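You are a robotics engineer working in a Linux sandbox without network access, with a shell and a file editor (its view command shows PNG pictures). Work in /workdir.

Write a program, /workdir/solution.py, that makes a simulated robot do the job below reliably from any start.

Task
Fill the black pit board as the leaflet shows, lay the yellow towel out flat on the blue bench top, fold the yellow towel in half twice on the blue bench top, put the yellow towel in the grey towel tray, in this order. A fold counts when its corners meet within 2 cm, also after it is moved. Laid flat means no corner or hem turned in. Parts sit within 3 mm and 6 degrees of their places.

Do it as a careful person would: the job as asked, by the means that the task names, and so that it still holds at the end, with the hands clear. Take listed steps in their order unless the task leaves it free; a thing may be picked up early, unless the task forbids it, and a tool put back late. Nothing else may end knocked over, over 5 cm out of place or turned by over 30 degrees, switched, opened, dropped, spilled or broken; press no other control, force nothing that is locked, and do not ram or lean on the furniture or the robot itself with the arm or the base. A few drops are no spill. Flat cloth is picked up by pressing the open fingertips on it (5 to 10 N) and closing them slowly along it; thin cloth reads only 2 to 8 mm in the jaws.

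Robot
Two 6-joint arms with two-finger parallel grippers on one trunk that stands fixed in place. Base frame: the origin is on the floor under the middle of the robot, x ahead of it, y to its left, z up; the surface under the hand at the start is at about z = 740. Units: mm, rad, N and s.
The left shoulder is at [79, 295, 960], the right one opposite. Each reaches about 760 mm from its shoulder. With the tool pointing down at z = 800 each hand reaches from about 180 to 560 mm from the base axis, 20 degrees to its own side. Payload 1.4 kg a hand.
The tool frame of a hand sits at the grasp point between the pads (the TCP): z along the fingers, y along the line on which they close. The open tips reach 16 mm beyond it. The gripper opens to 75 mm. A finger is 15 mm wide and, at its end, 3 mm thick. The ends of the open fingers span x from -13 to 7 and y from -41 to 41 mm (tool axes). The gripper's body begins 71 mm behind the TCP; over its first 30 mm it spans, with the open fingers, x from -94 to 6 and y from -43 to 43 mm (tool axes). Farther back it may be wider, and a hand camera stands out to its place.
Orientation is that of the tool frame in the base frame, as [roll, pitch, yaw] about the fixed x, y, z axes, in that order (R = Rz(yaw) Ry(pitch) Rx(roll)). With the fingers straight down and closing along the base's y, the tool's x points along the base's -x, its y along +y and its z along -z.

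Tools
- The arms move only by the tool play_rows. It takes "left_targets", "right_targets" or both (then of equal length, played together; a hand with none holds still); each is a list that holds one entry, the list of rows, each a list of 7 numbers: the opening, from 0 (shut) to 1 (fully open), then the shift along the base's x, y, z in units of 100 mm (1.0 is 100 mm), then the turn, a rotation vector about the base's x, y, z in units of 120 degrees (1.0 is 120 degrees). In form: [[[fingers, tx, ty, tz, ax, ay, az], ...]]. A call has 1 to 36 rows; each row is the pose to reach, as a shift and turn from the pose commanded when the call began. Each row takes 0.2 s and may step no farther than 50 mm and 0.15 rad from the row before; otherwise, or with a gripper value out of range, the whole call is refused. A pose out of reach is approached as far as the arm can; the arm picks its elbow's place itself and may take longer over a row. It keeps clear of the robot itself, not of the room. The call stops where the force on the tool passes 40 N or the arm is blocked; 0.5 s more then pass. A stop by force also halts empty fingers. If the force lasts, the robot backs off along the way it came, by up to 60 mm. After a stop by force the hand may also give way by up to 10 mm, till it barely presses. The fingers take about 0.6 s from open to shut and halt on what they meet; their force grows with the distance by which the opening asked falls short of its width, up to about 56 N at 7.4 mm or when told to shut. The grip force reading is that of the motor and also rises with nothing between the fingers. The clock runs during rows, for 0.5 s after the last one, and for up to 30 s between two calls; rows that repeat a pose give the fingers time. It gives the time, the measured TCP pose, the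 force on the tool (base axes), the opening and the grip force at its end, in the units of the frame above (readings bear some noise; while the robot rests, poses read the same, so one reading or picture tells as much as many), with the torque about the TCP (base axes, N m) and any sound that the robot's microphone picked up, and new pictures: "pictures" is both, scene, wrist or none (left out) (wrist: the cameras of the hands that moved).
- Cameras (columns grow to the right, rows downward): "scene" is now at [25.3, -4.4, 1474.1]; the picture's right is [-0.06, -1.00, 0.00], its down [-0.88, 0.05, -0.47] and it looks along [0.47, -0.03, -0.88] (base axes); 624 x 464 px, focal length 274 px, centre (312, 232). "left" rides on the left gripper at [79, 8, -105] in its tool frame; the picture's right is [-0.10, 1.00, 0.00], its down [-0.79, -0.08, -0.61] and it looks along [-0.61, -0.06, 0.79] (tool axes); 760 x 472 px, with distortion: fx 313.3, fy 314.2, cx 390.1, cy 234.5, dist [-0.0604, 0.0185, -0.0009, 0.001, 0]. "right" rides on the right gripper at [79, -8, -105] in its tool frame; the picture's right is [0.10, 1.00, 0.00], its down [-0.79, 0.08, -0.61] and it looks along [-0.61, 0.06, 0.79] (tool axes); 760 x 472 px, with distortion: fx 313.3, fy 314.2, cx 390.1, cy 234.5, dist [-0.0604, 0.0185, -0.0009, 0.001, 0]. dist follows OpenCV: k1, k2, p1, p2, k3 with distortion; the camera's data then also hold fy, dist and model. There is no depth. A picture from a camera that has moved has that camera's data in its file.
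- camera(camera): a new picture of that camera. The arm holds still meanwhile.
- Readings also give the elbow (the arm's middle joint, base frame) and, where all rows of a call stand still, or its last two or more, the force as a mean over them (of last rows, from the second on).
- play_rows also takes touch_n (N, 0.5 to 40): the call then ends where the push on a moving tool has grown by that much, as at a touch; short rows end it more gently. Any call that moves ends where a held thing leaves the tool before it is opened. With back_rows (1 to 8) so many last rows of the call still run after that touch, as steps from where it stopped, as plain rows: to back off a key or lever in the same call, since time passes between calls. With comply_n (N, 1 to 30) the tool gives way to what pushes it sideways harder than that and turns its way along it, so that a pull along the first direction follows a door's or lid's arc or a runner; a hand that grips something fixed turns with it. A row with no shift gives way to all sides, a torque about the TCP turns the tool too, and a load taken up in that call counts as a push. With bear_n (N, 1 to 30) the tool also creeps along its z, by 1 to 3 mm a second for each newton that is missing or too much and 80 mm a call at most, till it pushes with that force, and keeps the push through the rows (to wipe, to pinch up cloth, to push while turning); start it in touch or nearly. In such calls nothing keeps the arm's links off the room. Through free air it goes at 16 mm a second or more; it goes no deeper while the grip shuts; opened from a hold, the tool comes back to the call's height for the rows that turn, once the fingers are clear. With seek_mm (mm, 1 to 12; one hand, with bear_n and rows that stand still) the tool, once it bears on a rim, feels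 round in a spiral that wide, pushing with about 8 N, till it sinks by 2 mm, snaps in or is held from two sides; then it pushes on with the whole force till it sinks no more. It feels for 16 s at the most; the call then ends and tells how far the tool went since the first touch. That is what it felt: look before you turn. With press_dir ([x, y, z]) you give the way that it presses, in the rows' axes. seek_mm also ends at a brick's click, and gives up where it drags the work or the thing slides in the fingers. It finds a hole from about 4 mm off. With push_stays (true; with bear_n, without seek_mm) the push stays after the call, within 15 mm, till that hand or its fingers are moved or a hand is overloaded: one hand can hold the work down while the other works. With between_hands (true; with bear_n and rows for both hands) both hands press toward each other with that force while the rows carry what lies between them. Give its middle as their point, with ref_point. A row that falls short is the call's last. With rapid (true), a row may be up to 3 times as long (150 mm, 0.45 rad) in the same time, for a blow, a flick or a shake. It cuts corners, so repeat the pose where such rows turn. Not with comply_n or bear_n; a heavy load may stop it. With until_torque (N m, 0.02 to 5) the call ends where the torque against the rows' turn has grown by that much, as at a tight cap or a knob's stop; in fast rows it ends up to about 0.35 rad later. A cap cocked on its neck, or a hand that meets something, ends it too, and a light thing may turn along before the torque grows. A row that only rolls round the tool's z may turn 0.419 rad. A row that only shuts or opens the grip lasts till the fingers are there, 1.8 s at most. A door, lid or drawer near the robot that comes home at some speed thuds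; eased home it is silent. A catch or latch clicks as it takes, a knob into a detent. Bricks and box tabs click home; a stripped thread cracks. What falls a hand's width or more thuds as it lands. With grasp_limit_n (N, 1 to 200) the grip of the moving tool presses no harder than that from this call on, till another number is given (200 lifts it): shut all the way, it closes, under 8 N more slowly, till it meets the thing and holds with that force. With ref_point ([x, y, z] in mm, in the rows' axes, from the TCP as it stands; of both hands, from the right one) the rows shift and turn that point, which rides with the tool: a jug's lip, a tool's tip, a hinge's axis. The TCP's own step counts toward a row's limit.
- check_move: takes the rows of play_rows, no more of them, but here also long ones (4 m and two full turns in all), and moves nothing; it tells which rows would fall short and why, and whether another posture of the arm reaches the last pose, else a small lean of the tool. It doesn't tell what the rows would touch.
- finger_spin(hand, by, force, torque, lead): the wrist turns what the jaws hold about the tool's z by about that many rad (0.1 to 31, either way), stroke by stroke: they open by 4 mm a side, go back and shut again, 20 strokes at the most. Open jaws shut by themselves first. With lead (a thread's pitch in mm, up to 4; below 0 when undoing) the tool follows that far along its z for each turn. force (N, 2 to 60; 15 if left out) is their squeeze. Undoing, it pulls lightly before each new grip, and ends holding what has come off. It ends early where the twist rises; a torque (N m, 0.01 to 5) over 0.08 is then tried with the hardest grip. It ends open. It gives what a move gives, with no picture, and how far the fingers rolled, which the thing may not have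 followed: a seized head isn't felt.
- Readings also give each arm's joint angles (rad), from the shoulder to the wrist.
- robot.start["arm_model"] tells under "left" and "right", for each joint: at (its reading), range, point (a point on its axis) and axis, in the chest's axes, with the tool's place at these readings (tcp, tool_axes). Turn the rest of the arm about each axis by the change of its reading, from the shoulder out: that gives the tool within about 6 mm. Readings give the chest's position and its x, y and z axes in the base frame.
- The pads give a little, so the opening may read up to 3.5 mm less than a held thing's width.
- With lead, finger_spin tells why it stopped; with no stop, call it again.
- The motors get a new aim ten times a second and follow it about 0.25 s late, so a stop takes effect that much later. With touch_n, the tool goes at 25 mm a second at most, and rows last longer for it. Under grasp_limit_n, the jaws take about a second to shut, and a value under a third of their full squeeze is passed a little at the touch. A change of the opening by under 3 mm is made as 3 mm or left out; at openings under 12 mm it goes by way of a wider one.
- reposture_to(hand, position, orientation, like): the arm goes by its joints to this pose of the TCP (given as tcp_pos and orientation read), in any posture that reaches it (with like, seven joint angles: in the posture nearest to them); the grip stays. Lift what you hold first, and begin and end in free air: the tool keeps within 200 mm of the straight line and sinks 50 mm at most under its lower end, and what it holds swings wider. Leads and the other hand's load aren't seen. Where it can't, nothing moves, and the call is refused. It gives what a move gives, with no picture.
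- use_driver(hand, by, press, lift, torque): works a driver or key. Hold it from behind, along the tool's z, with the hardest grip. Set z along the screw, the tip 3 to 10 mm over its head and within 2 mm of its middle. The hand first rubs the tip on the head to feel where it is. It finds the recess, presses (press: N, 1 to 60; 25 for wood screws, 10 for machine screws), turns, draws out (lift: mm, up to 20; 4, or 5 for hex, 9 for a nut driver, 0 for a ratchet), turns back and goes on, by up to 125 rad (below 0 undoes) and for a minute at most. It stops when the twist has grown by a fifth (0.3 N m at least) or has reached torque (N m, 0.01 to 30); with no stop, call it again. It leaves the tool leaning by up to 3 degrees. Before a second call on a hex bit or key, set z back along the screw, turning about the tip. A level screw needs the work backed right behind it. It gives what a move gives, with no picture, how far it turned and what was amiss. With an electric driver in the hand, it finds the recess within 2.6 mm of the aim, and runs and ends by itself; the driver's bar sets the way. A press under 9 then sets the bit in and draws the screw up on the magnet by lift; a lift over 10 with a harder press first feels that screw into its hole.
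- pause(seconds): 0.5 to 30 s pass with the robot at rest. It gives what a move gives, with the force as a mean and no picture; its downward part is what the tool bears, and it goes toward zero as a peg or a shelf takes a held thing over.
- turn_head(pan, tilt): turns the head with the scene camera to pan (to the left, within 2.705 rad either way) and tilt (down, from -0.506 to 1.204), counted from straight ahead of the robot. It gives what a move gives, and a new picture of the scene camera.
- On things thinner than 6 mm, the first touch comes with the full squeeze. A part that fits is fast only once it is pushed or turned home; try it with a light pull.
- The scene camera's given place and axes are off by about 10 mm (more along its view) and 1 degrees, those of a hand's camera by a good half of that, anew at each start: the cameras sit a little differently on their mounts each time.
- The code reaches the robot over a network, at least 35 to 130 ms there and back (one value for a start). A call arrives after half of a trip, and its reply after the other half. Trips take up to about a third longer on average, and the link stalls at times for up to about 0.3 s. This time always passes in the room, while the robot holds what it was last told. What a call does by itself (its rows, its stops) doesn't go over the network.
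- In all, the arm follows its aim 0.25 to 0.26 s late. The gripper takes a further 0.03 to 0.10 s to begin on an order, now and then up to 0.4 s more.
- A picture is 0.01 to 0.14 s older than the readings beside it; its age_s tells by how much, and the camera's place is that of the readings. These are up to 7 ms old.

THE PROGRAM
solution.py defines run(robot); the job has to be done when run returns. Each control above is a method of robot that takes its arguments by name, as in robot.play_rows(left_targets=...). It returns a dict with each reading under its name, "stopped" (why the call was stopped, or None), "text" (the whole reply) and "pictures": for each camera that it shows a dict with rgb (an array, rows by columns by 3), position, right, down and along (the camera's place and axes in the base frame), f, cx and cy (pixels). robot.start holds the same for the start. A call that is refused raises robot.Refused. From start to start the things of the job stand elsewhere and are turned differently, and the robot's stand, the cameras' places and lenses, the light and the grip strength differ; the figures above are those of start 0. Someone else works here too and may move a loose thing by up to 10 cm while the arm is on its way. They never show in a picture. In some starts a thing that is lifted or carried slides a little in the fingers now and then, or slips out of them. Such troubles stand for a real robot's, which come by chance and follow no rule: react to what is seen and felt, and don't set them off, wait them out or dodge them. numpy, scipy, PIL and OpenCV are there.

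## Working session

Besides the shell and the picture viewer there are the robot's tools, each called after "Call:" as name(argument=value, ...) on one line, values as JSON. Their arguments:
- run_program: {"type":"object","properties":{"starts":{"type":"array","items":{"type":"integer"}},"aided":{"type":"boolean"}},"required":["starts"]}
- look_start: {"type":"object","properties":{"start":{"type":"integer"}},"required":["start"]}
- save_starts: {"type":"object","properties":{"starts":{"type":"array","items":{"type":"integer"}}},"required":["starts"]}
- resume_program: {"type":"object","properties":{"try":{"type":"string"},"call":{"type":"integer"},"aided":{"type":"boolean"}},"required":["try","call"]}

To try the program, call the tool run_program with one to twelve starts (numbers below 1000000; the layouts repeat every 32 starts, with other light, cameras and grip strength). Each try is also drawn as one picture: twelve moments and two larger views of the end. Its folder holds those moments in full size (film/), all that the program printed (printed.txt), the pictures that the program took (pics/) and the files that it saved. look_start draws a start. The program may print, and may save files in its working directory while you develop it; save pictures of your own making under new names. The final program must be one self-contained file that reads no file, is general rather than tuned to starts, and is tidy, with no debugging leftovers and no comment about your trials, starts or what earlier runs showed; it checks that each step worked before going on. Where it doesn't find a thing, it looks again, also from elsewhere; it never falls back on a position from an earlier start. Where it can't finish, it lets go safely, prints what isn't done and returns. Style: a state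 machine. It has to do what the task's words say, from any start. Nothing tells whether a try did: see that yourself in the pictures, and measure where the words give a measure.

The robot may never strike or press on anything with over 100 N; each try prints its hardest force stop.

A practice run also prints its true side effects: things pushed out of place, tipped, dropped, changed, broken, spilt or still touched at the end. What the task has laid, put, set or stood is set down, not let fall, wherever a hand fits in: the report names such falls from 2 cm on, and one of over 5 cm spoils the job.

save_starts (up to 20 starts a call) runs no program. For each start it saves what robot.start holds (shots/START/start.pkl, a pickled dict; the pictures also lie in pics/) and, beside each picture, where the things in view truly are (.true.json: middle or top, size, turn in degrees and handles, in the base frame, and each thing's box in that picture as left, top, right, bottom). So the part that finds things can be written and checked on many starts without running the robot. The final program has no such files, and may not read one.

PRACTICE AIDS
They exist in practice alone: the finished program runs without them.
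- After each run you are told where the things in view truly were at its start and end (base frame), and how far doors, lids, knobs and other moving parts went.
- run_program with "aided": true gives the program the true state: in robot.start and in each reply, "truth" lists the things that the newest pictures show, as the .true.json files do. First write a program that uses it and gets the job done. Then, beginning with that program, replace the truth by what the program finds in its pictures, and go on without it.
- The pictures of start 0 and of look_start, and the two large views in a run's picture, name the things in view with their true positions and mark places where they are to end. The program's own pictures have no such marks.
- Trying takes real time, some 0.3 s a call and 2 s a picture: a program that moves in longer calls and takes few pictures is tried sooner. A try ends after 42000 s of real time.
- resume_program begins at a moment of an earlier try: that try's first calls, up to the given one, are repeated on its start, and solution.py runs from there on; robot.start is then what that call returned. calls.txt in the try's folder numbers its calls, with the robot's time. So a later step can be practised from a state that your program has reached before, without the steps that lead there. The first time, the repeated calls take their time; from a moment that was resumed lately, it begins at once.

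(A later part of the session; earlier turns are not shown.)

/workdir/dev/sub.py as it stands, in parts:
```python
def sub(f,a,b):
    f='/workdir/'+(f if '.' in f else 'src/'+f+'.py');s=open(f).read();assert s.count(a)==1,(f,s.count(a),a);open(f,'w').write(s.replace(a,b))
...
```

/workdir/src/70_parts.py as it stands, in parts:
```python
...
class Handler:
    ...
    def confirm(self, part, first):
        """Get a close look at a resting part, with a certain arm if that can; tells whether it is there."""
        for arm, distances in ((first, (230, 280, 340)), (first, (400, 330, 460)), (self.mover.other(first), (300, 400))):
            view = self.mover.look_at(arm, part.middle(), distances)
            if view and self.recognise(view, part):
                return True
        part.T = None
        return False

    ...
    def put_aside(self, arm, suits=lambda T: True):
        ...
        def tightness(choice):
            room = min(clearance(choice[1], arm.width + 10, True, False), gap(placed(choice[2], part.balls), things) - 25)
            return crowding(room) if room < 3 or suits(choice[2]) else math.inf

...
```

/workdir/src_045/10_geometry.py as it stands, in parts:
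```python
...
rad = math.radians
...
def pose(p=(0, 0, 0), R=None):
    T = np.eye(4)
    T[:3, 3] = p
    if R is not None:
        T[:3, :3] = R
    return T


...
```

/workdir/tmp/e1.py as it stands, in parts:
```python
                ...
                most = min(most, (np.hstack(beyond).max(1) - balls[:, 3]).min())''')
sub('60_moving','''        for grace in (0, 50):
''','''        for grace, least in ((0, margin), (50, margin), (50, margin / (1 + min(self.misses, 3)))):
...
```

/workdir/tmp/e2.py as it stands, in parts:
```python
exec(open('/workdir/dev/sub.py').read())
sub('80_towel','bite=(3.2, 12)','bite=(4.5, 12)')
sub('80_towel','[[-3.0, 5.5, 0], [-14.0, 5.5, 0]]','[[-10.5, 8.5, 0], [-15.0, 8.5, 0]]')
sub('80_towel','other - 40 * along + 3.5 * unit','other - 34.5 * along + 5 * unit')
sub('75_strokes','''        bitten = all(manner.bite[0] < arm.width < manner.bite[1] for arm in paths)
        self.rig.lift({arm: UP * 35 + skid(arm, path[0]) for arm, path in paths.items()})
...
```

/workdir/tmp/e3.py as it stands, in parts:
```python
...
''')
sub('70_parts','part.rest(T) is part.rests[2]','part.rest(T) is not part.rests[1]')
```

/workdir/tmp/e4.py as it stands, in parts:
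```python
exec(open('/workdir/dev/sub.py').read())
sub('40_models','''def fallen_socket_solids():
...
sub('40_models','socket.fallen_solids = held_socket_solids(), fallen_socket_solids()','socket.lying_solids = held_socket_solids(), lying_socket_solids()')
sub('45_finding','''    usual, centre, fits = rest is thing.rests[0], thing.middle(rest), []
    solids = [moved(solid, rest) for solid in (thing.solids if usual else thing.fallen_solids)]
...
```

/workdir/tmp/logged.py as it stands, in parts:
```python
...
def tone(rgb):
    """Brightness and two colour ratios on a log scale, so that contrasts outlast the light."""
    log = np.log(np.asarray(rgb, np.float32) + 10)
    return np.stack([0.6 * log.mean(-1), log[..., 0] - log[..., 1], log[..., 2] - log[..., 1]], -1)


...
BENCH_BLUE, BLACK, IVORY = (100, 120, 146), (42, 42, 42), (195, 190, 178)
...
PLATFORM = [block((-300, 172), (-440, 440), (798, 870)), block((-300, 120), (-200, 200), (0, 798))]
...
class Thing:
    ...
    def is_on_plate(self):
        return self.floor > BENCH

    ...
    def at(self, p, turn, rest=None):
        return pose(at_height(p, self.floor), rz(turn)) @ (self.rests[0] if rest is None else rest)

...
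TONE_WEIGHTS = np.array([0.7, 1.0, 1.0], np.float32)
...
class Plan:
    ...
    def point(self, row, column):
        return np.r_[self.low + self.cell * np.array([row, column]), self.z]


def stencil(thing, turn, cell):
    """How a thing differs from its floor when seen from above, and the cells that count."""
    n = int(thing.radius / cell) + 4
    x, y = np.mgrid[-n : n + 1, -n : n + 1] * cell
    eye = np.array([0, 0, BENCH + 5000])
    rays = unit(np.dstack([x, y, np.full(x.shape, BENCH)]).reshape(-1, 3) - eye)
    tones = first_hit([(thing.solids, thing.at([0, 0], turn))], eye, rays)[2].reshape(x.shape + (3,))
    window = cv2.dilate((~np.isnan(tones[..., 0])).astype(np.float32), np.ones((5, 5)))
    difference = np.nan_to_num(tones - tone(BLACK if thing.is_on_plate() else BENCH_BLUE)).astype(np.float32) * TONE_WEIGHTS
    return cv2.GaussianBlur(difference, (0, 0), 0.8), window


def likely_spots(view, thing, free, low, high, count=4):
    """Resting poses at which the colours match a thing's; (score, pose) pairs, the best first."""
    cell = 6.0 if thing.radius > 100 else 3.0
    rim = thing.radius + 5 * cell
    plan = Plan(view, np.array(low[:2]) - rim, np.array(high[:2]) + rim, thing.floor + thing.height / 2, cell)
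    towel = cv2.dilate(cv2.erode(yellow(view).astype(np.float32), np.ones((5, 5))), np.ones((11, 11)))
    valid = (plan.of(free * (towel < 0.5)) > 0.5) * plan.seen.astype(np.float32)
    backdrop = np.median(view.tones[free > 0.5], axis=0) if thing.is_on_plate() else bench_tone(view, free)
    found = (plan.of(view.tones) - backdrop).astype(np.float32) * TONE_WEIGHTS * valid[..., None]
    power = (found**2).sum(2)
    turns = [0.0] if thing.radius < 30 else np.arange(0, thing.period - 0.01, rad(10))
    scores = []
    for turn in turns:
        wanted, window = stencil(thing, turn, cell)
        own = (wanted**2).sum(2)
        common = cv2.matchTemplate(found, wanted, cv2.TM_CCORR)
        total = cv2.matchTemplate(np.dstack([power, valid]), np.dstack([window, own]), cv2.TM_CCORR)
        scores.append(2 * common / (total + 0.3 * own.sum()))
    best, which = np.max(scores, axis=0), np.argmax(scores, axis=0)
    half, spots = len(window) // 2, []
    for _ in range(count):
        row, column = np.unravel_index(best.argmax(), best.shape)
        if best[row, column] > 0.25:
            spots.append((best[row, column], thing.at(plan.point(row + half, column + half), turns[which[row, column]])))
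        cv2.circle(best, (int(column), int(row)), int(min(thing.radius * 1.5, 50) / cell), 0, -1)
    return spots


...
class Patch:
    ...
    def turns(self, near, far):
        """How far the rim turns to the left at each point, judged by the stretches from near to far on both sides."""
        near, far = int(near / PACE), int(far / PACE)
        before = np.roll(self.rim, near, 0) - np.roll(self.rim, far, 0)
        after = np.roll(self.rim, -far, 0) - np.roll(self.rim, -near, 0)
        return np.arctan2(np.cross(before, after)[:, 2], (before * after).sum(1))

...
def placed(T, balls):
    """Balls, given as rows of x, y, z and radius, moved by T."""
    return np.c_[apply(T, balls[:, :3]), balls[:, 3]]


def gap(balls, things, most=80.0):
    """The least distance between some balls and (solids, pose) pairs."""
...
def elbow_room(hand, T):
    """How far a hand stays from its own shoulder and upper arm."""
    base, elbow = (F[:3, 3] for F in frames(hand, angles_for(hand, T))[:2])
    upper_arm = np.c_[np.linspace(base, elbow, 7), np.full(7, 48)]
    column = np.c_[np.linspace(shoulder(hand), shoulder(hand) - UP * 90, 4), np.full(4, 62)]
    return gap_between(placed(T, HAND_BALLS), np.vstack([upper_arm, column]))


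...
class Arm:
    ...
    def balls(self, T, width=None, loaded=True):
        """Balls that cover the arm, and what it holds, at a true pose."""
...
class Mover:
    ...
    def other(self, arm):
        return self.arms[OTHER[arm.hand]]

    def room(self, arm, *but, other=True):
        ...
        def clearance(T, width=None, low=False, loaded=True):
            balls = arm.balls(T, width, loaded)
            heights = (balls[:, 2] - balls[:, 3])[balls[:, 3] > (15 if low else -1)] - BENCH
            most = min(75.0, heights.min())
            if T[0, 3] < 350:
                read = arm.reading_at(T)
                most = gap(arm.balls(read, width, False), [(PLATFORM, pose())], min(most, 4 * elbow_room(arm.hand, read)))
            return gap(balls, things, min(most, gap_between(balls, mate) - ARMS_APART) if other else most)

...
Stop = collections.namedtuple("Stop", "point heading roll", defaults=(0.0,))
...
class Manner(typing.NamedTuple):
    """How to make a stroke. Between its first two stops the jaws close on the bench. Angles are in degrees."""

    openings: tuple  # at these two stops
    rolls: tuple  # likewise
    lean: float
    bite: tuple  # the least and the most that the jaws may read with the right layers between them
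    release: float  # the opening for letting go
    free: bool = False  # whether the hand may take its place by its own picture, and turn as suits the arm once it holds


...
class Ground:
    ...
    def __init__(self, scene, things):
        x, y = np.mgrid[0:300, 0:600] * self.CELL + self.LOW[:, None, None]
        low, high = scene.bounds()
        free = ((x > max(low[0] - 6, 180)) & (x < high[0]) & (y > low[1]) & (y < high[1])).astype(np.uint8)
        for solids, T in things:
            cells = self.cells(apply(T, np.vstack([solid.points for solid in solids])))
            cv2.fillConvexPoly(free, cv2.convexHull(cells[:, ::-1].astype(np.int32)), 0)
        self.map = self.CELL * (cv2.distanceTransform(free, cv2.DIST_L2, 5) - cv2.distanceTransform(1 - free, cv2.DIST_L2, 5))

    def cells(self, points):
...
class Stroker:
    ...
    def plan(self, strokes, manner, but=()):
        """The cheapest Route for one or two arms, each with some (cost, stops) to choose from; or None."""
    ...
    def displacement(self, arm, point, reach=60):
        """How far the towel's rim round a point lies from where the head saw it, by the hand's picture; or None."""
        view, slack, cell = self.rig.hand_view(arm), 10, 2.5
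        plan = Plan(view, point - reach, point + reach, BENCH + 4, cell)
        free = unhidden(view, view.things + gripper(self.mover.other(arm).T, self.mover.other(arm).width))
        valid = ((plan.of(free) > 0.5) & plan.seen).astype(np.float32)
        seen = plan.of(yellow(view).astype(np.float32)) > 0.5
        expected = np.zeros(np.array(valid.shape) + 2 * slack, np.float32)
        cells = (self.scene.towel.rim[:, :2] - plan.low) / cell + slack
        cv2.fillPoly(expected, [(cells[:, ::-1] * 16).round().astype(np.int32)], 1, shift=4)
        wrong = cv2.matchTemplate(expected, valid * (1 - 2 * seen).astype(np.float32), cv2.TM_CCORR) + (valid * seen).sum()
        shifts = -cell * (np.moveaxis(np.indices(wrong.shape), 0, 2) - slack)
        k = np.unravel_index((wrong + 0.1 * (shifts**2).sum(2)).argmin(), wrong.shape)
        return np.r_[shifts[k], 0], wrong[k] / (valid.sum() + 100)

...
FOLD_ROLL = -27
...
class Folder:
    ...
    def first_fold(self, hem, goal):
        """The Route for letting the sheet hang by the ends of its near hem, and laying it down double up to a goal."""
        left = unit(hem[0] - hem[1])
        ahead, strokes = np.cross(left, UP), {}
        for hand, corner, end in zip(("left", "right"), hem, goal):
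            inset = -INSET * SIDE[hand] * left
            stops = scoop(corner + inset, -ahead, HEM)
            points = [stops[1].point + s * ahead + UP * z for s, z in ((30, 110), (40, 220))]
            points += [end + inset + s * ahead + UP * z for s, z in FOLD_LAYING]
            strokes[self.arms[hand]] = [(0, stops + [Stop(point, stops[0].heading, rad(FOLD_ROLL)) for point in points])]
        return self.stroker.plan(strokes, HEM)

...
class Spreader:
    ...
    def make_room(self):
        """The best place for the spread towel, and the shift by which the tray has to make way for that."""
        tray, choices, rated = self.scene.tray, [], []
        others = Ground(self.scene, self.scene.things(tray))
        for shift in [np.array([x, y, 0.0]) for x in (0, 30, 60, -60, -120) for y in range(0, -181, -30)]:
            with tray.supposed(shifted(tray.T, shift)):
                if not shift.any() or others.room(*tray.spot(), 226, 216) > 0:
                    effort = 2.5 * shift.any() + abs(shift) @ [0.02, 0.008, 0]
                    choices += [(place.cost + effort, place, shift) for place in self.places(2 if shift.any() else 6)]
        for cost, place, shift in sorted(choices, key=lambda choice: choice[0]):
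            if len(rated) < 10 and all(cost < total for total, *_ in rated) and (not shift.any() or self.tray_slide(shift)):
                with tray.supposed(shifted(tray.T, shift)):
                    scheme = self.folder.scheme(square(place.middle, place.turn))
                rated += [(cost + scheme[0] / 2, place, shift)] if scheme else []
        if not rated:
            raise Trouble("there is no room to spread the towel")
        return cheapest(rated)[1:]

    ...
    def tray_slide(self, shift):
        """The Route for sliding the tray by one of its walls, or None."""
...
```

```bash
cd /workdir; grep -n "YELLOW" src/*; sed -n 440,446p src/70_parts.py; python - <<'E'
exec(open('/workdir/dev/sub.py').read())
sub('45_finding','''    difference = np.nan_to_num(tones - tone(BLACK if thing.is_on_plate() else BENCH_BLUE)).astype(np.float32) * TONE_WEIGHTS
''','''    floor = tone(BLACK if thing.is_on_plate() else BENCH_BLUE)
    difference = np.nan_to_num(tones - floor).astype(np.float32) * TONE_WEIGHTS
''')
sub('45_finding','''            spots.append((best[row, column], thing.at(plan.point(row + half, column + half), turns[which[row, column]])))
''','''            place = plan.point(row + half, column + half)
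            spots.append((best[row, column], thing.at(place, turns[which[row, column]])))
''')
sub('60_moving','''                most = gap(arm.balls(read, width, False), [(PLATFORM, pose())], min(most, 4 * elbow_room(arm.hand, read)))
''','''                most = min(most, 4 * elbow_room(arm.hand, read))
                most = gap(arm.balls(read, width, False), [(PLATFORM, pose())], most)
''')
sub('70_parts','''        for arm, distances in ((first, (230, 280, 340)), (first, (400, 330, 460)), (self.mover.other(first), (300, 400))):
''','''        other = self.mover.other(first)
        for arm, distances in ((first, (230, 280, 340)), (first, (400, 330, 460)), (other, (300, 400))):
''')
sub('70_parts','''            room = min(clearance(choice[1], arm.width + 10, True, False), gap(placed(choice[2], part.balls), things) - 25)
''','''            room = gap(placed(choice[2], part.balls), things) - 25
            room = min(room, clearance(choice[1], arm.width + 10, True, False))
''')
sub('75_strokes','# whether the hand may take its place by its own picture, and turn as suits the arm once it holds','# whether the hand may aim by its own picture, and turn as suits the arm once it holds')
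sub('75_strokes','''        self.map = self.CELL * (cv2.distanceTransform(free, cv2.DIST_L2, 5) - cv2.distanceTransform(1 - free, cv2.DIST_L2, 5))
''','''        outside, inside = (cv2.distanceTransform(mask, cv2.DIST_L2, 5) for mask in (free, 1 - free))
        self.map = self.CELL * (outside - inside)
''')
sub('75_strokes','''        wrong = cv2.matchTemplate(expected, valid * (1 - 2 * seen).astype(np.float32), cv2.TM_CCORR) + (valid * seen).sum()
''','''        votes = valid * (1 - 2 * seen).astype(np.float32)
        wrong = cv2.matchTemplate(expected, votes, cv2.TM_CCORR) + (valid * seen).sum()
''')
sub('80_towel','''            strokes[self.arms[hand]] = [(0, stops + [Stop(point, stops[0].heading, rad(FOLD_ROLL)) for point in points])]
''','''            stops += [Stop(point, stops[0].heading, rad(FOLD_ROLL)) for point in points]
            strokes[self.arms[hand]] = [(0, stops)]
''')
sub('80_towel','''            if len(rated) < 10 and all(cost < total for total, *_ in rated) and (not shift.any() or self.tray_slide(shift)):
''','''            promising = len(rated) < 10 and all(cost < total for total, *_ in rated)
            if promising and (not shift.any() or self.tray_slide(shift)):
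''')
E
sed -n 20,109p src/10_geometry.py; sed -n 425,580p src/70_parts.py
```

```text
src/40_models.py:5:ORANGE, GREEN, GREY, YELLOW = (200, 90, 20), (35, 105, 45), (165, 165, 165), (190, 155, 45)
        clearance, things = self.mover.room(arm, other=False), self.scene.obstacles(part)

        def tightness(choice):
            room = min(clearance(choice[1], arm.width + 10, True, False), gap(placed(choice[2], part.balls), things) - 25)
            return crowding(room) if room < 3 or suits(choice[2]) else math.inf

        choices = [(c + max(strain(arm, G), strain(arm, shifted(G, UP * 40))), G, T) for c, G, T in choices]
OTHER = {"left": "right", "right": "left"}
UP = np.array([0.0, 0.0, 1.0])
rad = math.radians
norm = np.linalg.norm
inv = np.linalg.inv


class Trouble(Exception):
    """A step has not worked; the state machine decides what follows."""


# ---------------------------------------------------------------- geometry


def rx(a):
    c, s = math.cos(a), math.sin(a)
    return np.array([[1, 0, 0], [0, c, -s], [0, s, c]])


def ry(a):
    c, s = math.cos(a), math.sin(a)
    return np.array([[c, 0, s], [0, 1, 0], [-s, 0, c]])


def rz(a):
    c, s = math.cos(a), math.sin(a)
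    return np.array([[c, -s, 0], [s, c, 0], [0, 0, 1]])


def rotm(vector):
    return cv2.Rodrigues(np.array(vector, float))[0]


def rotvec(R):
    return Rotation.from_matrix(R).as_rotvec()


def pose(p=(0, 0, 0), R=None):
    T = np.eye(4)
    T[:3, 3] = p
    if R is not None:
        T[:3, :3] = R
    return T


def apply(T, points):
    return np.asarray(points, float) @ T[:3, :3].T + T[:3, 3]


def shifted(T, by):
    return pose(T[:3, 3] + by, T[:3, :3])


def nudged(T, d):
    """T after a small shift d[:3] and turn d[3:], both in its own axes."""
    return T @ pose(d[:3], rotm(d[3:]))


def offset(A, B):
    """The d for which nudged(A, d) is B."""
    E = inv(A) @ B
    return np.r_[E[:3, 3], rotvec(E[:3, :3])]


def unit(v):
    v = np.asarray(v, float)
    return v / np.maximum(norm(v, axis=-1, keepdims=True), 1e-9)


def wrap(angle, period=2 * math.pi):
    return (angle + period / 2) % period - period / 2


def bearing(v):
    return math.atan2(v[1], v[0])


def level(angle):
    return np.array([math.cos(angle), math.sin(angle), 0.0])


def at_height(p, z):
    return np.array([p[0], p[1], z], float)


def tool(p, heading, lean=0.0):
    """Tool pose with a level closing line; the fingers lean along heading, away from the camera."""
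    return pose(p, rz(heading) @ ry(math.pi - lean))


        part, arm.held = arm.held, None
        self.rig.grip({arm: max(arm.width + 9, part.loose)}, grasp_limit_n=200)
        self.rig.settle({arm: shifted(arm.T, UP * rise)}, within=10, tries=2)

    def put_aside(self, arm, suits=lambda T: True):
        """Set the part in the jaws down on a free spot of the bench, as near to its usual rest as the hand allows."""
        part, choices = arm.held, []
        low, high = self.scene.bounds()
        ways = [(4 * k, rest) for k, rest in enumerate(part.rests)]
        if isinstance(part, Pen):
            ways = [(slant / 2, part.rests[0] @ pose(R=ry(rad(-slant)))) for slant in (0, 20, 40, 60)]
        for x, y, turn in itertools.product(range(250, 480, 45), range(-280, 281, 70), range(0, 360, 30)):
            if x > low[0] + part.radius + 15 and low[1] + 100 < y < high[1] - 100:
                for cost, rest in ways:
                    T = part.at([x, y], rad(turn), rest) @ pose(R=rz(-bearing(arm.hold[2, :2])))
                    choices.append((abs(x - 340) / 100 + abs(y) / 150 + cost, T @ inv(arm.hold), T))
        clearance, things = self.mover.room(arm, other=False), self.scene.obstacles(part)

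        def tightness(choice):
            room = gap(placed(choice[2], part.balls), things) - 25
            room = min(room, clearance(choice[1], arm.width + 10, True, False))
            return crowding(room) if room < 3 or suits(choice[2]) else math.inf

        choices = [(c + max(strain(arm, G), strain(arm, shifted(G, UP * 40))), G, T) for c, G, T in choices]
        best = least_costly(choices, tightness)
        if not best:
            raise Trouble(f"there is no free spot for the {part.name}")
        self.mover.travel(arm, shifted(best[1], UP * 25), margin=20)
        self.lower(arm, best[1])
        part.T = part.at(*part.spot(best[2]), part.rest(best[2]))
        self.let_go(arm, 50)

    def sight_seat(self, arm):
        """Look at the board and at the part in the jaws, in one picture; tells whether the board was seen."""
        view, board = self.rig.hand_view(arm), self.scene.board
        self.check_hold(arm)
        fit = self.mover.refit(view, board, reach=0) or self.mover.refit(view, board, reach=50)
        if fit:
            board.T = fit.T
        (self.refit_hold if isinstance(arm.held, Ring) else self.gauge_pen)(arm, view)
        return fit is not None

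    def over_seat(self, arm, place, height):
        return self.scene.board.T @ shifted(place, UP * height) @ inv(arm.hold)

    def approach_seat(self, arm):
        """Carry the part in the jaws to above its place, wherever the board is by then; gives that place."""
        part, board = arm.held, self.scene.board
        for _ in range(4):
            best = self.seating(arm, part, arm.hold)
            if not best:
                raise Trouble(f"the {part.name} cannot be seated as it is held")
            self.mover.travel(arm, self.over_seat(arm, best[2], part.depth + 40), margin=20)
            if not self.sight_seat(arm):
                self.mover.find_board(arm)
            elif norm(part.T[:2, 3] - (board.T @ best[2])[:2, 3]) < 20:
                return best[2]
        raise Trouble("the board does not keep still")

    def insert(self, arm, place, feel):
        """Line the part up over its place and let it down, feeling round if need be; tells whether it went home."""
        part = arm.held
        for height in (14, 9, 7, 7, 7):
            self.rig.settle({arm: self.over_seat(arm, place, part.depth + height)}, tries=1, speed=0.35)
            if not self.sight_seat(arm):
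                return False
            miss = (inv(self.scene.board.T @ place) @ part.T)[:3, 3] - UP * part.depth
            if norm(miss[:2]) < 1.0 and miss[2] < 13:
                break
        home = self.over_seat(arm, place, 0)
        if self.lower(arm, home) > part.leeway and feel:
            self.rig.press([arm], 6, 2, seek_mm=5)
            self.rig.ease_off(arm)
            self.lower(arm, home)
        self.check_hold(arm)
        miss = (inv(self.scene.board.T @ place) @ part.T)[:3, 3]
        return miss[2] < part.leeway and norm(miss[:2]) < 12

    def seat(self, arm):
        """Set the part in the jaws on its peg or into its tube, and let go.

        How far off the camera it is, is least sure, so later attempts aim a little nearer and farther.
        """
        part = arm.held
        for attempt, farther in enumerate((0, 0, -2.5, 2.5, -5, 5)):
            place = self.approach_seat(arm)
            ahead = unit(np.cross(arm.T[:3, 1], UP)) @ self.scene.board.T[:3, :3]
            if self.insert(arm, shifted(place, ahead * farther), attempt > 0 and isinstance(part, Ring)):
                part.seat = place
                self.let_go(arm, part.clear)
                return self.check_seat(arm, part)
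            self.rig.lift({arm: UP * (part.depth + 20)})
        raise Trouble(f"the {part.name} did not go home")

    def check_seat(self, arm, part):
        """See that a part which was just let go has stayed in its place."""
        view, board = self.rig.hand_view(arm), self.scene.board
        fit = self.mover.refit(view, board, reach=0)
        if fit:
            board.T = fit.T
        share = self.at_home(view, part)
        if share is not None and share < 0.33 and self.astray([part]):
            part.seat = None
            raise Trouble(f"the {part.name} has not stayed in its place")

    def at_home(self, view, part):
        """How much of a seated part's outline shows where it should; None if too little of it is in sight."""
        view = view.among(self.scene.things(part))
        crisp = [solid for solid in part.solids if not solid.shiny]
        fit = Fit([view], crisp, part.T, [1, 1, 1, 2, 2, 20], reaches=(4, 3, 2), behind=BENCH_BLUE)
        return fit.share if len(fit.edges[0][3]) > 14 else None

    def board_views(self):
        """Up to four pictures of the board, taken one by one from different sides."""
        board, seen_from = self.scene.board, []
        arm = self.by_nearness(board.middle())[0]
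        self.mover.find_board(arm)
        for T in self.mover.viewpoints(arm, board.middle(), (260, 320, 380), margin=50):
            if len(seen_from) < 4 and all(strides(T, other) > 4 for other in seen_from):
                seen_from.append(T)
                self.mover.travel(arm, T)
                view = self.rig.hand_view(arm)
                fit = self.mover.refit(view, board)
                if fit:
                    board.T = fit.T
                    yield view

    def astray(self, parts):
        """Those of the parts, thought seated, that no view of the board shows in their places."""
        doubts = {part: [] for part in parts}
        for view in self.board_views():
            shares = {part: self.at_home(view, part) for part in doubts}
            doubts = {part: doubts[part] + [s] * (s is not None) for part, s in shares.items() if (s or 0) < 0.4}
            if not doubts:
                break
        return [part for part, shares in doubts.items() if len(shares) > 1]

    def search_board(self, part):
        """Look whether a part that was lost near the board has landed on the plate, or even in its place."""
        board = self.scene.board
        if part.T is None or norm((part.middle() - board.middle())[:2]) > 260:
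            return
        below = [seat for seat in self.scene.free_seats(part) if norm((apply(board.T, seat) - part.middle())[:2]) < 30]
        step, least = (15, 0.78) if isinstance(part, Ring) else (90, 0.5)
        part.T, part.floor = None, BENCH + PLATE
        for view in itertools.islice(self.board_views(), 4 if below else 2):
            for seat, turn in itertools.product(below, np.arange(0, part.period, rad(step))):
                with part.supposed(board.T @ pose(seat, rz(turn))):
                    if (self.at_home(view, part) or 0) > least:
                        part.seat = pose(seat, rz(turn))
                        return
            fit = self.scene.find(view, part, board.spot()[0])
            if fit:
                part.T = fit.T
                return
        part.floor = BENCH
```

```bash
cd /workdir; sed -n 1,12p src/40_models.py; echo ----; sed -n 1,25p src/10_geometry.py; echo ----; tail -5 tmp/mock16.txt; tail -5 tmp/mock_start16/log.txt; ps aux | grep -c mock; wc -l src/*
```

```text
# ---------------------------------------------------------------- the things and their shapes

BENCH_BLUE, BLACK, IVORY = (100, 120, 146), (42, 42, 42), (195, 190, 178)
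RED, BLUE, BRASS = (160, 35, 32), (38, 68, 135), (150, 120, 50)
ORANGE, GREEN, GREY, YELLOW = (200, 90, 20), (35, 105, 45), (165, 165, 165), (190, 155, 45)
STEEL, DULL_STEEL = (160, 155, 150), (110, 108, 104)
WHITE, PAPER, TRAY_GREY = (225, 218, 210), (180, 176, 170), (118, 116, 112)
MIRRORED, CHROME, SLATE, ANY_BACKDROP = (85, 95, 110), (132, 122, 112), (60, 60, 62), (130, 130, 140)

CAMERA_MOUNT = {
    "left": pose([79.2, 7.7, -104.3], rotm([-0.4964, -0.5474, 1.6017])),
    "right": pose([79.2, -7.7, -103.8], rotm([-0.5335, -0.4838, 1.4152])),
----
import collections
import contextlib
import copy
import itertools
import math
import typing

import cv2
import numpy as np
from scipy.ndimage import gaussian_filter1d, maximum_filter1d
from scipy.optimize import least_squares
from scipy.sparse.csgraph import shortest_path
from scipy.spatial import ConvexHull
from scipy.spatial.distance import cdist
from scipy.spatial.transform import Rotation

BENCH = 740.0
BENCH_HALF = np.array([350.0, 650.0])
SIDE = {"left": 1, "right": -1}
OTHER = {"left": "right", "right": "left"}
UP = np.array([0.0, 0.0, 1.0])
rad = math.radians
norm = np.linalg.norm
inv = np.linalg.inv

----
 144 417.0 #346 lifted [(np.float64(0.0), [515, -171, 37])] 
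 145 417.0 #347 letgo [('r', [515, -171, 37], np.float64(0.0))] 
 145 420.4 #349 pinch TROUBLE a pinch has not taken the layers it should
 145 420.4 #349 PRINT Setback: a pinch has not taken the layers it should. 
 145 421.3 #350 recover 
3
   109 src/10_geometry.py
    52 src/20_kinematics.py
   257 src/30_vision.py
   229 src/40_models.py
   274 src/45_finding.py
   120 src/47_towel_sight.py
   256 src/50_arms.py
   240 src/60_moving.py
   580 src/70_parts.py
   247 src/75_strokes.py
   391 src/80_towel.py
   264 src/90_job.py
  3019 total
```

```bash
cd /workdir; ps aux | grep mock | head; grep -n "YELLOW" src/*; grep -n "PRINT\|TROUBLE" tmp/mock_start16/log.txt | head -30
```

```text
agent    25624  0.0  0.0   7696  3228 ?        S    05:34   0:00 timeout 500 python dev/mock.py 16
agent    25749  0.0  0.0   4320  2672 ?        S    05:37   0:00 grep mock
src/40_models.py:5:ORANGE, GREEN, GREY, YELLOW = (200, 90, 20), (35, 105, 45), (165, 165, 165), (190, 155, 45)
71: 125 310.3 #273 pinch TROUBLE a pinch has not taken the layers it should
72: 125 310.3 #273 draw_near TROUBLE a pinch has not taken the layers it should
73: 125 310.3 #273 PRINT Setback: a pinch has not taken the layers it should. 
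80: 128 331.2 #287 pinch TROUBLE a pinch has not taken the layers it should
81: 128 331.2 #287 draw_near TROUBLE a pinch has not taken the layers it should
82: 128 331.2 #287 PRINT Setback: a pinch has not taken the layers it should. 
90: 133 355.4 #304 pinch TROUBLE a pinch has not taken the layers it should
91: 133 355.4 #304 PRINT Setback: a pinch has not taken the layers it should. 
98: 135 375.7 #318 pinch TROUBLE a pinch has not taken the layers it should
99: 135 375.7 #318 draw_near TROUBLE a pinch has not taken the layers it should
100: 135 375.7 #318 PRINT Setback: a pinch has not taken the layers it should. 
108: 140 399.9 #335 pinch TROUBLE a pinch has not taken the layers it should
109: 140 399.9 #335 PRINT Setback: a pinch has not taken the layers it should. 
116: 145 420.4 #349 pinch TROUBLE a pinch has not taken the layers it should
117: 145 420.4 #349 PRINT Setback: a pinch has not taken the layers it should. 
125: 149 445.0 #366 pinch TROUBLE a pinch has not taken the layers it should
126: 149 445.0 #366 PRINT Setback: a pinch has not taken the layers it should. 
134: 153 469.6 #383 pinch TROUBLE a pinch has not taken the layers it should
135: 153 469.6 #383 PRINT Setback: a pinch has not taken the layers it should. 
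```

```bash
cd /workdir; cat src/90_job.py
```

```text
# ---------------------------------------------------------------- the job as a state machine

SETBACKS_ALLOWED = 30
STROKES_ALLOWED = 32
REFOLDS_ALLOWED = 2
UNCOVERINGS_ALLOWED = 5
MISHAPS = (Trouble, ArithmeticError, LookupError, ValueError, cv2.error)


class Job:
    """Each state does one step and gives the state that follows; the next one begins by checking that step."""

    def __init__(self, robot):
        self.rig, self.scene = Rig(robot), Scene()
        self.mover = Mover(self.rig, self.scene)
        self.handler, self.stroker = Handler(self.mover), Stroker(self.mover)
        self.folder = Folder(self.stroker)
        self.spreader = Spreader(self.folder)
        self.arms = self.rig.arms
        self.stage = self.get_ready
        self.setbacks = self.uncoverings = self.strokes = self.refolds = 0
        self.drawings = self.vain_tries = self.folds = self.centrings = 0
        self.part = self.place = None
        self.stowed = False

    def run(self):
        state = self.stage
        while state:
            try:
                state = state()
            except MISHAPS as mishap:
                print(f"Setback: {mishap}.")
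                self.setbacks += 1
                self.mover.misses += 1
                state = self.recover if self.setbacks <= SETBACKS_ALLOWED else self.give_up

    def must_find(self, view, thing):
        fit = self.scene.find(view, thing, least=0.5)
        if not fit:
            raise Trouble(f"the {thing.name} is not to be seen")
        return fit.T

    def survey(self):
        """Look at all things from the head."""
        self.mover.park()
        scene, view = self.scene, self.rig.head_view()
        if scene.board.T is None:
            scene.board.T = self.must_find(view, scene.board)
        else:
            seen = scene.find(view, scene.board, scene.board.spot()[0], least=0.5)
            if seen and norm(seen.T[:2, 3] - scene.board.T[:2, 3]) > 10:
                scene.board.T = seen.T
        scene.find_leaflet(view)
        scene.find_towel(view)
        scene.note_tray(self.must_find(view, scene.tray))
        loose = [part for part in scene.parts if part.seat is None]
        scene.glimpse(view, [part for part in loose if part.T is None or not part.is_on_plate()])

    def align_head(self):
        """Correct the head camera's pose by the bench top and the robot's deck."""
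        self.rig.head_error = np.eye(4)
        view = self.rig.head_view()
        self.rig.head_error = inv(view.T) @ self.scene.find_bench(view)

    def get_ready(self):
        self.mover.park()
        self.rig.call("turn_head", pan=0.06 * math.sin(-2 * self.setbacks), tilt=1.05 - 0.02 * (self.setbacks % 3))
        for arm in self.arms.values():
            find_mount(self.rig, arm)
        self.scene.board.T = None
        self.align_head()
        self.survey()
        return self.calibrate_arms

    def calibrate_arms(self):
        board, tray = self.scene.board, self.scene.tray
        for hand, views in (("right", ((tray, 4), (board, 4))), ("left", ((board, 6),))):
            arm = self.arms[hand]
            calibrate(arm, [seen for thing, count in views for seen in sightings(self.mover, arm, thing, count)])
            self.mover.travel(arm, parked(hand), rest=0)
        self.stage = self.find_part
        return self.stage

    def find_part(self):
        self.part = next((part for part in self.scene.parts if part.seat is None), None)
        if not self.part:
            return self.check_board
        found = self.handler.locate(self.part, self.handler.picker(self.part))
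        if (not found or self.handler.is_covered(self.part)) and self.uncoverings < UNCOVERINGS_ALLOWED:
            return self.uncover_part
        if not found:
            return self.give_up
        return self.right_part if self.part.has_fallen() else self.seat_part

    def right_part(self):
        self.handler.set_upright(self.part)
        return self.find_part

    def uncover_part(self):
        self.uncoverings += 1
        self.spreader.uncover(self.part, self.uncoverings)
        self.survey()
        return self.find_part

    def seat_part(self):
        self.handler.seat(self.handler.fetch(self.part))
        self.mover.misses = 0
        return self.find_part

    def check_board(self):
        for part in self.handler.astray(self.scene.seated()):
            part.seat = None
            self.handler.search_board(part)
        if len(self.scene.seated()) < len(self.scene.parts):
            self.stage = self.find_part
            raise Trouble("a part is not in its place")
        self.stage = self.finish if self.stowed else self.see_towel
        return self.stage

    def see_towel(self):
        """Check the last step by the towel's shape, and choose the next."""
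        self.survey()
        towel = self.scene.towel
        if not towel:
            raise Trouble("the towel is not to be seen")
        self.strokes += 1
        if self.strokes > STROKES_ALLOWED:
            return self.give_up
        if self.folds == 2 and is_stack(towel, slack=20) and off_centre(self.scene.tray, towel.quad()) < 110:
            return self.centre_stack
        if self.folds == 2 and is_stack(towel):
            return self.stow
        if self.folds == 1 and is_strip(towel):
            return self.fold_again
        if self.folds or self.strokes % 6 == 0 and towel.area < 0.62 * SHEET**2:
            return self.shake_out
        flat = is_flat(towel, slack=7 * (self.drawings > 1))
        return self.fold if flat and self.folder.scheme(towel.quad()) else self.lay_out

    def has_room(self):
        """Tells whether a place is free for spreading the towel; if not, the tray is pushed out of the way."""
        if self.place and self.spreader.is_free(self.place):
            return True
        self.place, shift = self.spreader.make_room()
        if shift.any():
            self.spreader.slide_tray(shift)
        return not shift.any()

    def shake_out(self):
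        """Begin afresh with a towel that lies in layers."""
        if self.has_room():
            self.folds = self.drawings = 0
            self.spreader.shake_out(self.place)
        return self.see_towel

    def lay_out(self):
        """Draw the towel out towards the robot. Where that leaves the held hem tucked in, change ends first."""
        if self.has_room():
            self.vain_tries += 1
            tucked = self.drawings > (self.scene.towel.area > 0.955 * SHEET**2)
            laying = REVERSING if tucked else DRAWING_OUT
            if self.vain_tries % 4 and self.spreader.spread(laying, self.place, lenient=self.vain_tries > 2):
                self.drawings, self.vain_tries = 0 if tucked else self.drawings + 1, 0
            else:
                self.spreader.draw_near(self.place)
                self.drawings = 0
        return self.see_towel

    def fold(self):
        self.folder.fold(self.folder.scheme(self.scene.towel.quad())[1])
        self.folds, self.drawings = 1, 0
        return self.see_towel

    def fold_again(self):
        strip = self.scene.towel.quad()
        route = self.folder.second_fold(strip)
        if not route:
            return self.shake_out
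        self.folder.fold_over(route, strip)
        return self.check_stack

    def check_stack(self):
        """Count the second fold, unless its layers lie askew."""
        self.survey()
        if self.scene.towel and is_askew(self.scene.towel.quad()) and self.refolds < REFOLDS_ALLOWED:
            self.refolds += 1
            return self.shake_out
        self.folds = 2
        return self.see_towel

    def stow(self):
        stack = self.scene.towel.quad()
        shift = self.spreader.make_way(stack)
        if shift is None:
            return self.shake_out
        if shift.any():
            self.spreader.slide_tray(shift)
        else:
            self.draw_stack(self.folder.stowing(stack))
        return self.see_towel

    def draw_stack(self, route):
        paths = self.stroker.pinch(route, STACK)
        self.scene.tray_touched = True
        self.stroker.lay(paths, STACK)

    def centre_stack(self):
        """See that the stack lies well within the tray's walls, and draw it further in if not."""
        tray, stack = self.scene.tray, self.scene.towel.quad()
        inside = lies_in(tray, self.scene.towel)
        settled = inside and (off_centre(tray, stack) < 31 or self.centrings > 1)
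        route = not settled and self.folder.centring(stack)
        if not route:
            return self.put_tray_back if inside else self.shake_out
        self.centrings += 1
        self.draw_stack(route)
        return self.see_towel

    def put_tray_back(self):
        if norm(self.scene.way_home()) > 20:
            self.spreader.slide_tray(self.scene.way_home())
            return self.see_towel
        self.stowed = True
        return self.check_board

    def finish(self):
        self.mover.park()
        print("The board is filled, and the folded towel lies in the tray.")

    def recover(self):
        """Put down what the hands hold, look at everything anew and take up the stage again."""
        self.free_hands()
        if self.stage == self.find_part and self.part and self.part.seat is None:
            self.handler.search_board(self.part)
        if self.stage not in (self.get_ready, self.see_towel):
            self.survey()
        return self.stage

    def free_hands(self):
        self.stroker.set_down()
        for arm in self.arms.values():
            if arm.held and arm.width < arm.held.width - 5:
                arm.held.T, arm.held = arm.T @ arm.hold, None
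        holder = next((arm for arm in self.arms.values() if arm.held), None)
        if holder:
            self.handler.leave_to(holder)
            self.handler.put_aside(holder)
        self.rig.grip({arm: 50 for arm in self.arms.values()}, grasp_limit_n=200)

    def give_up(self):
        """Let go safely and tell what is left."""
        for step in (self.free_hands, self.mover.park):
            try:
                step()
            except MISHAPS as mishap:
                print(f"Could not get clear: {mishap}.")
        undone = [f"the {part.name} is not on the board" for part in self.scene.parts if part.seat is None]
        undone += ["the towel is not folded twice"] * (self.folds < 2)
        undone += ["the towel is not in the tray, or the tray is not back in its place"] * (not self.stowed)
        print(f"Not done: {'; '.join(undone or ['the last check'])}.")


def run(robot):
    Job(robot).run()
```

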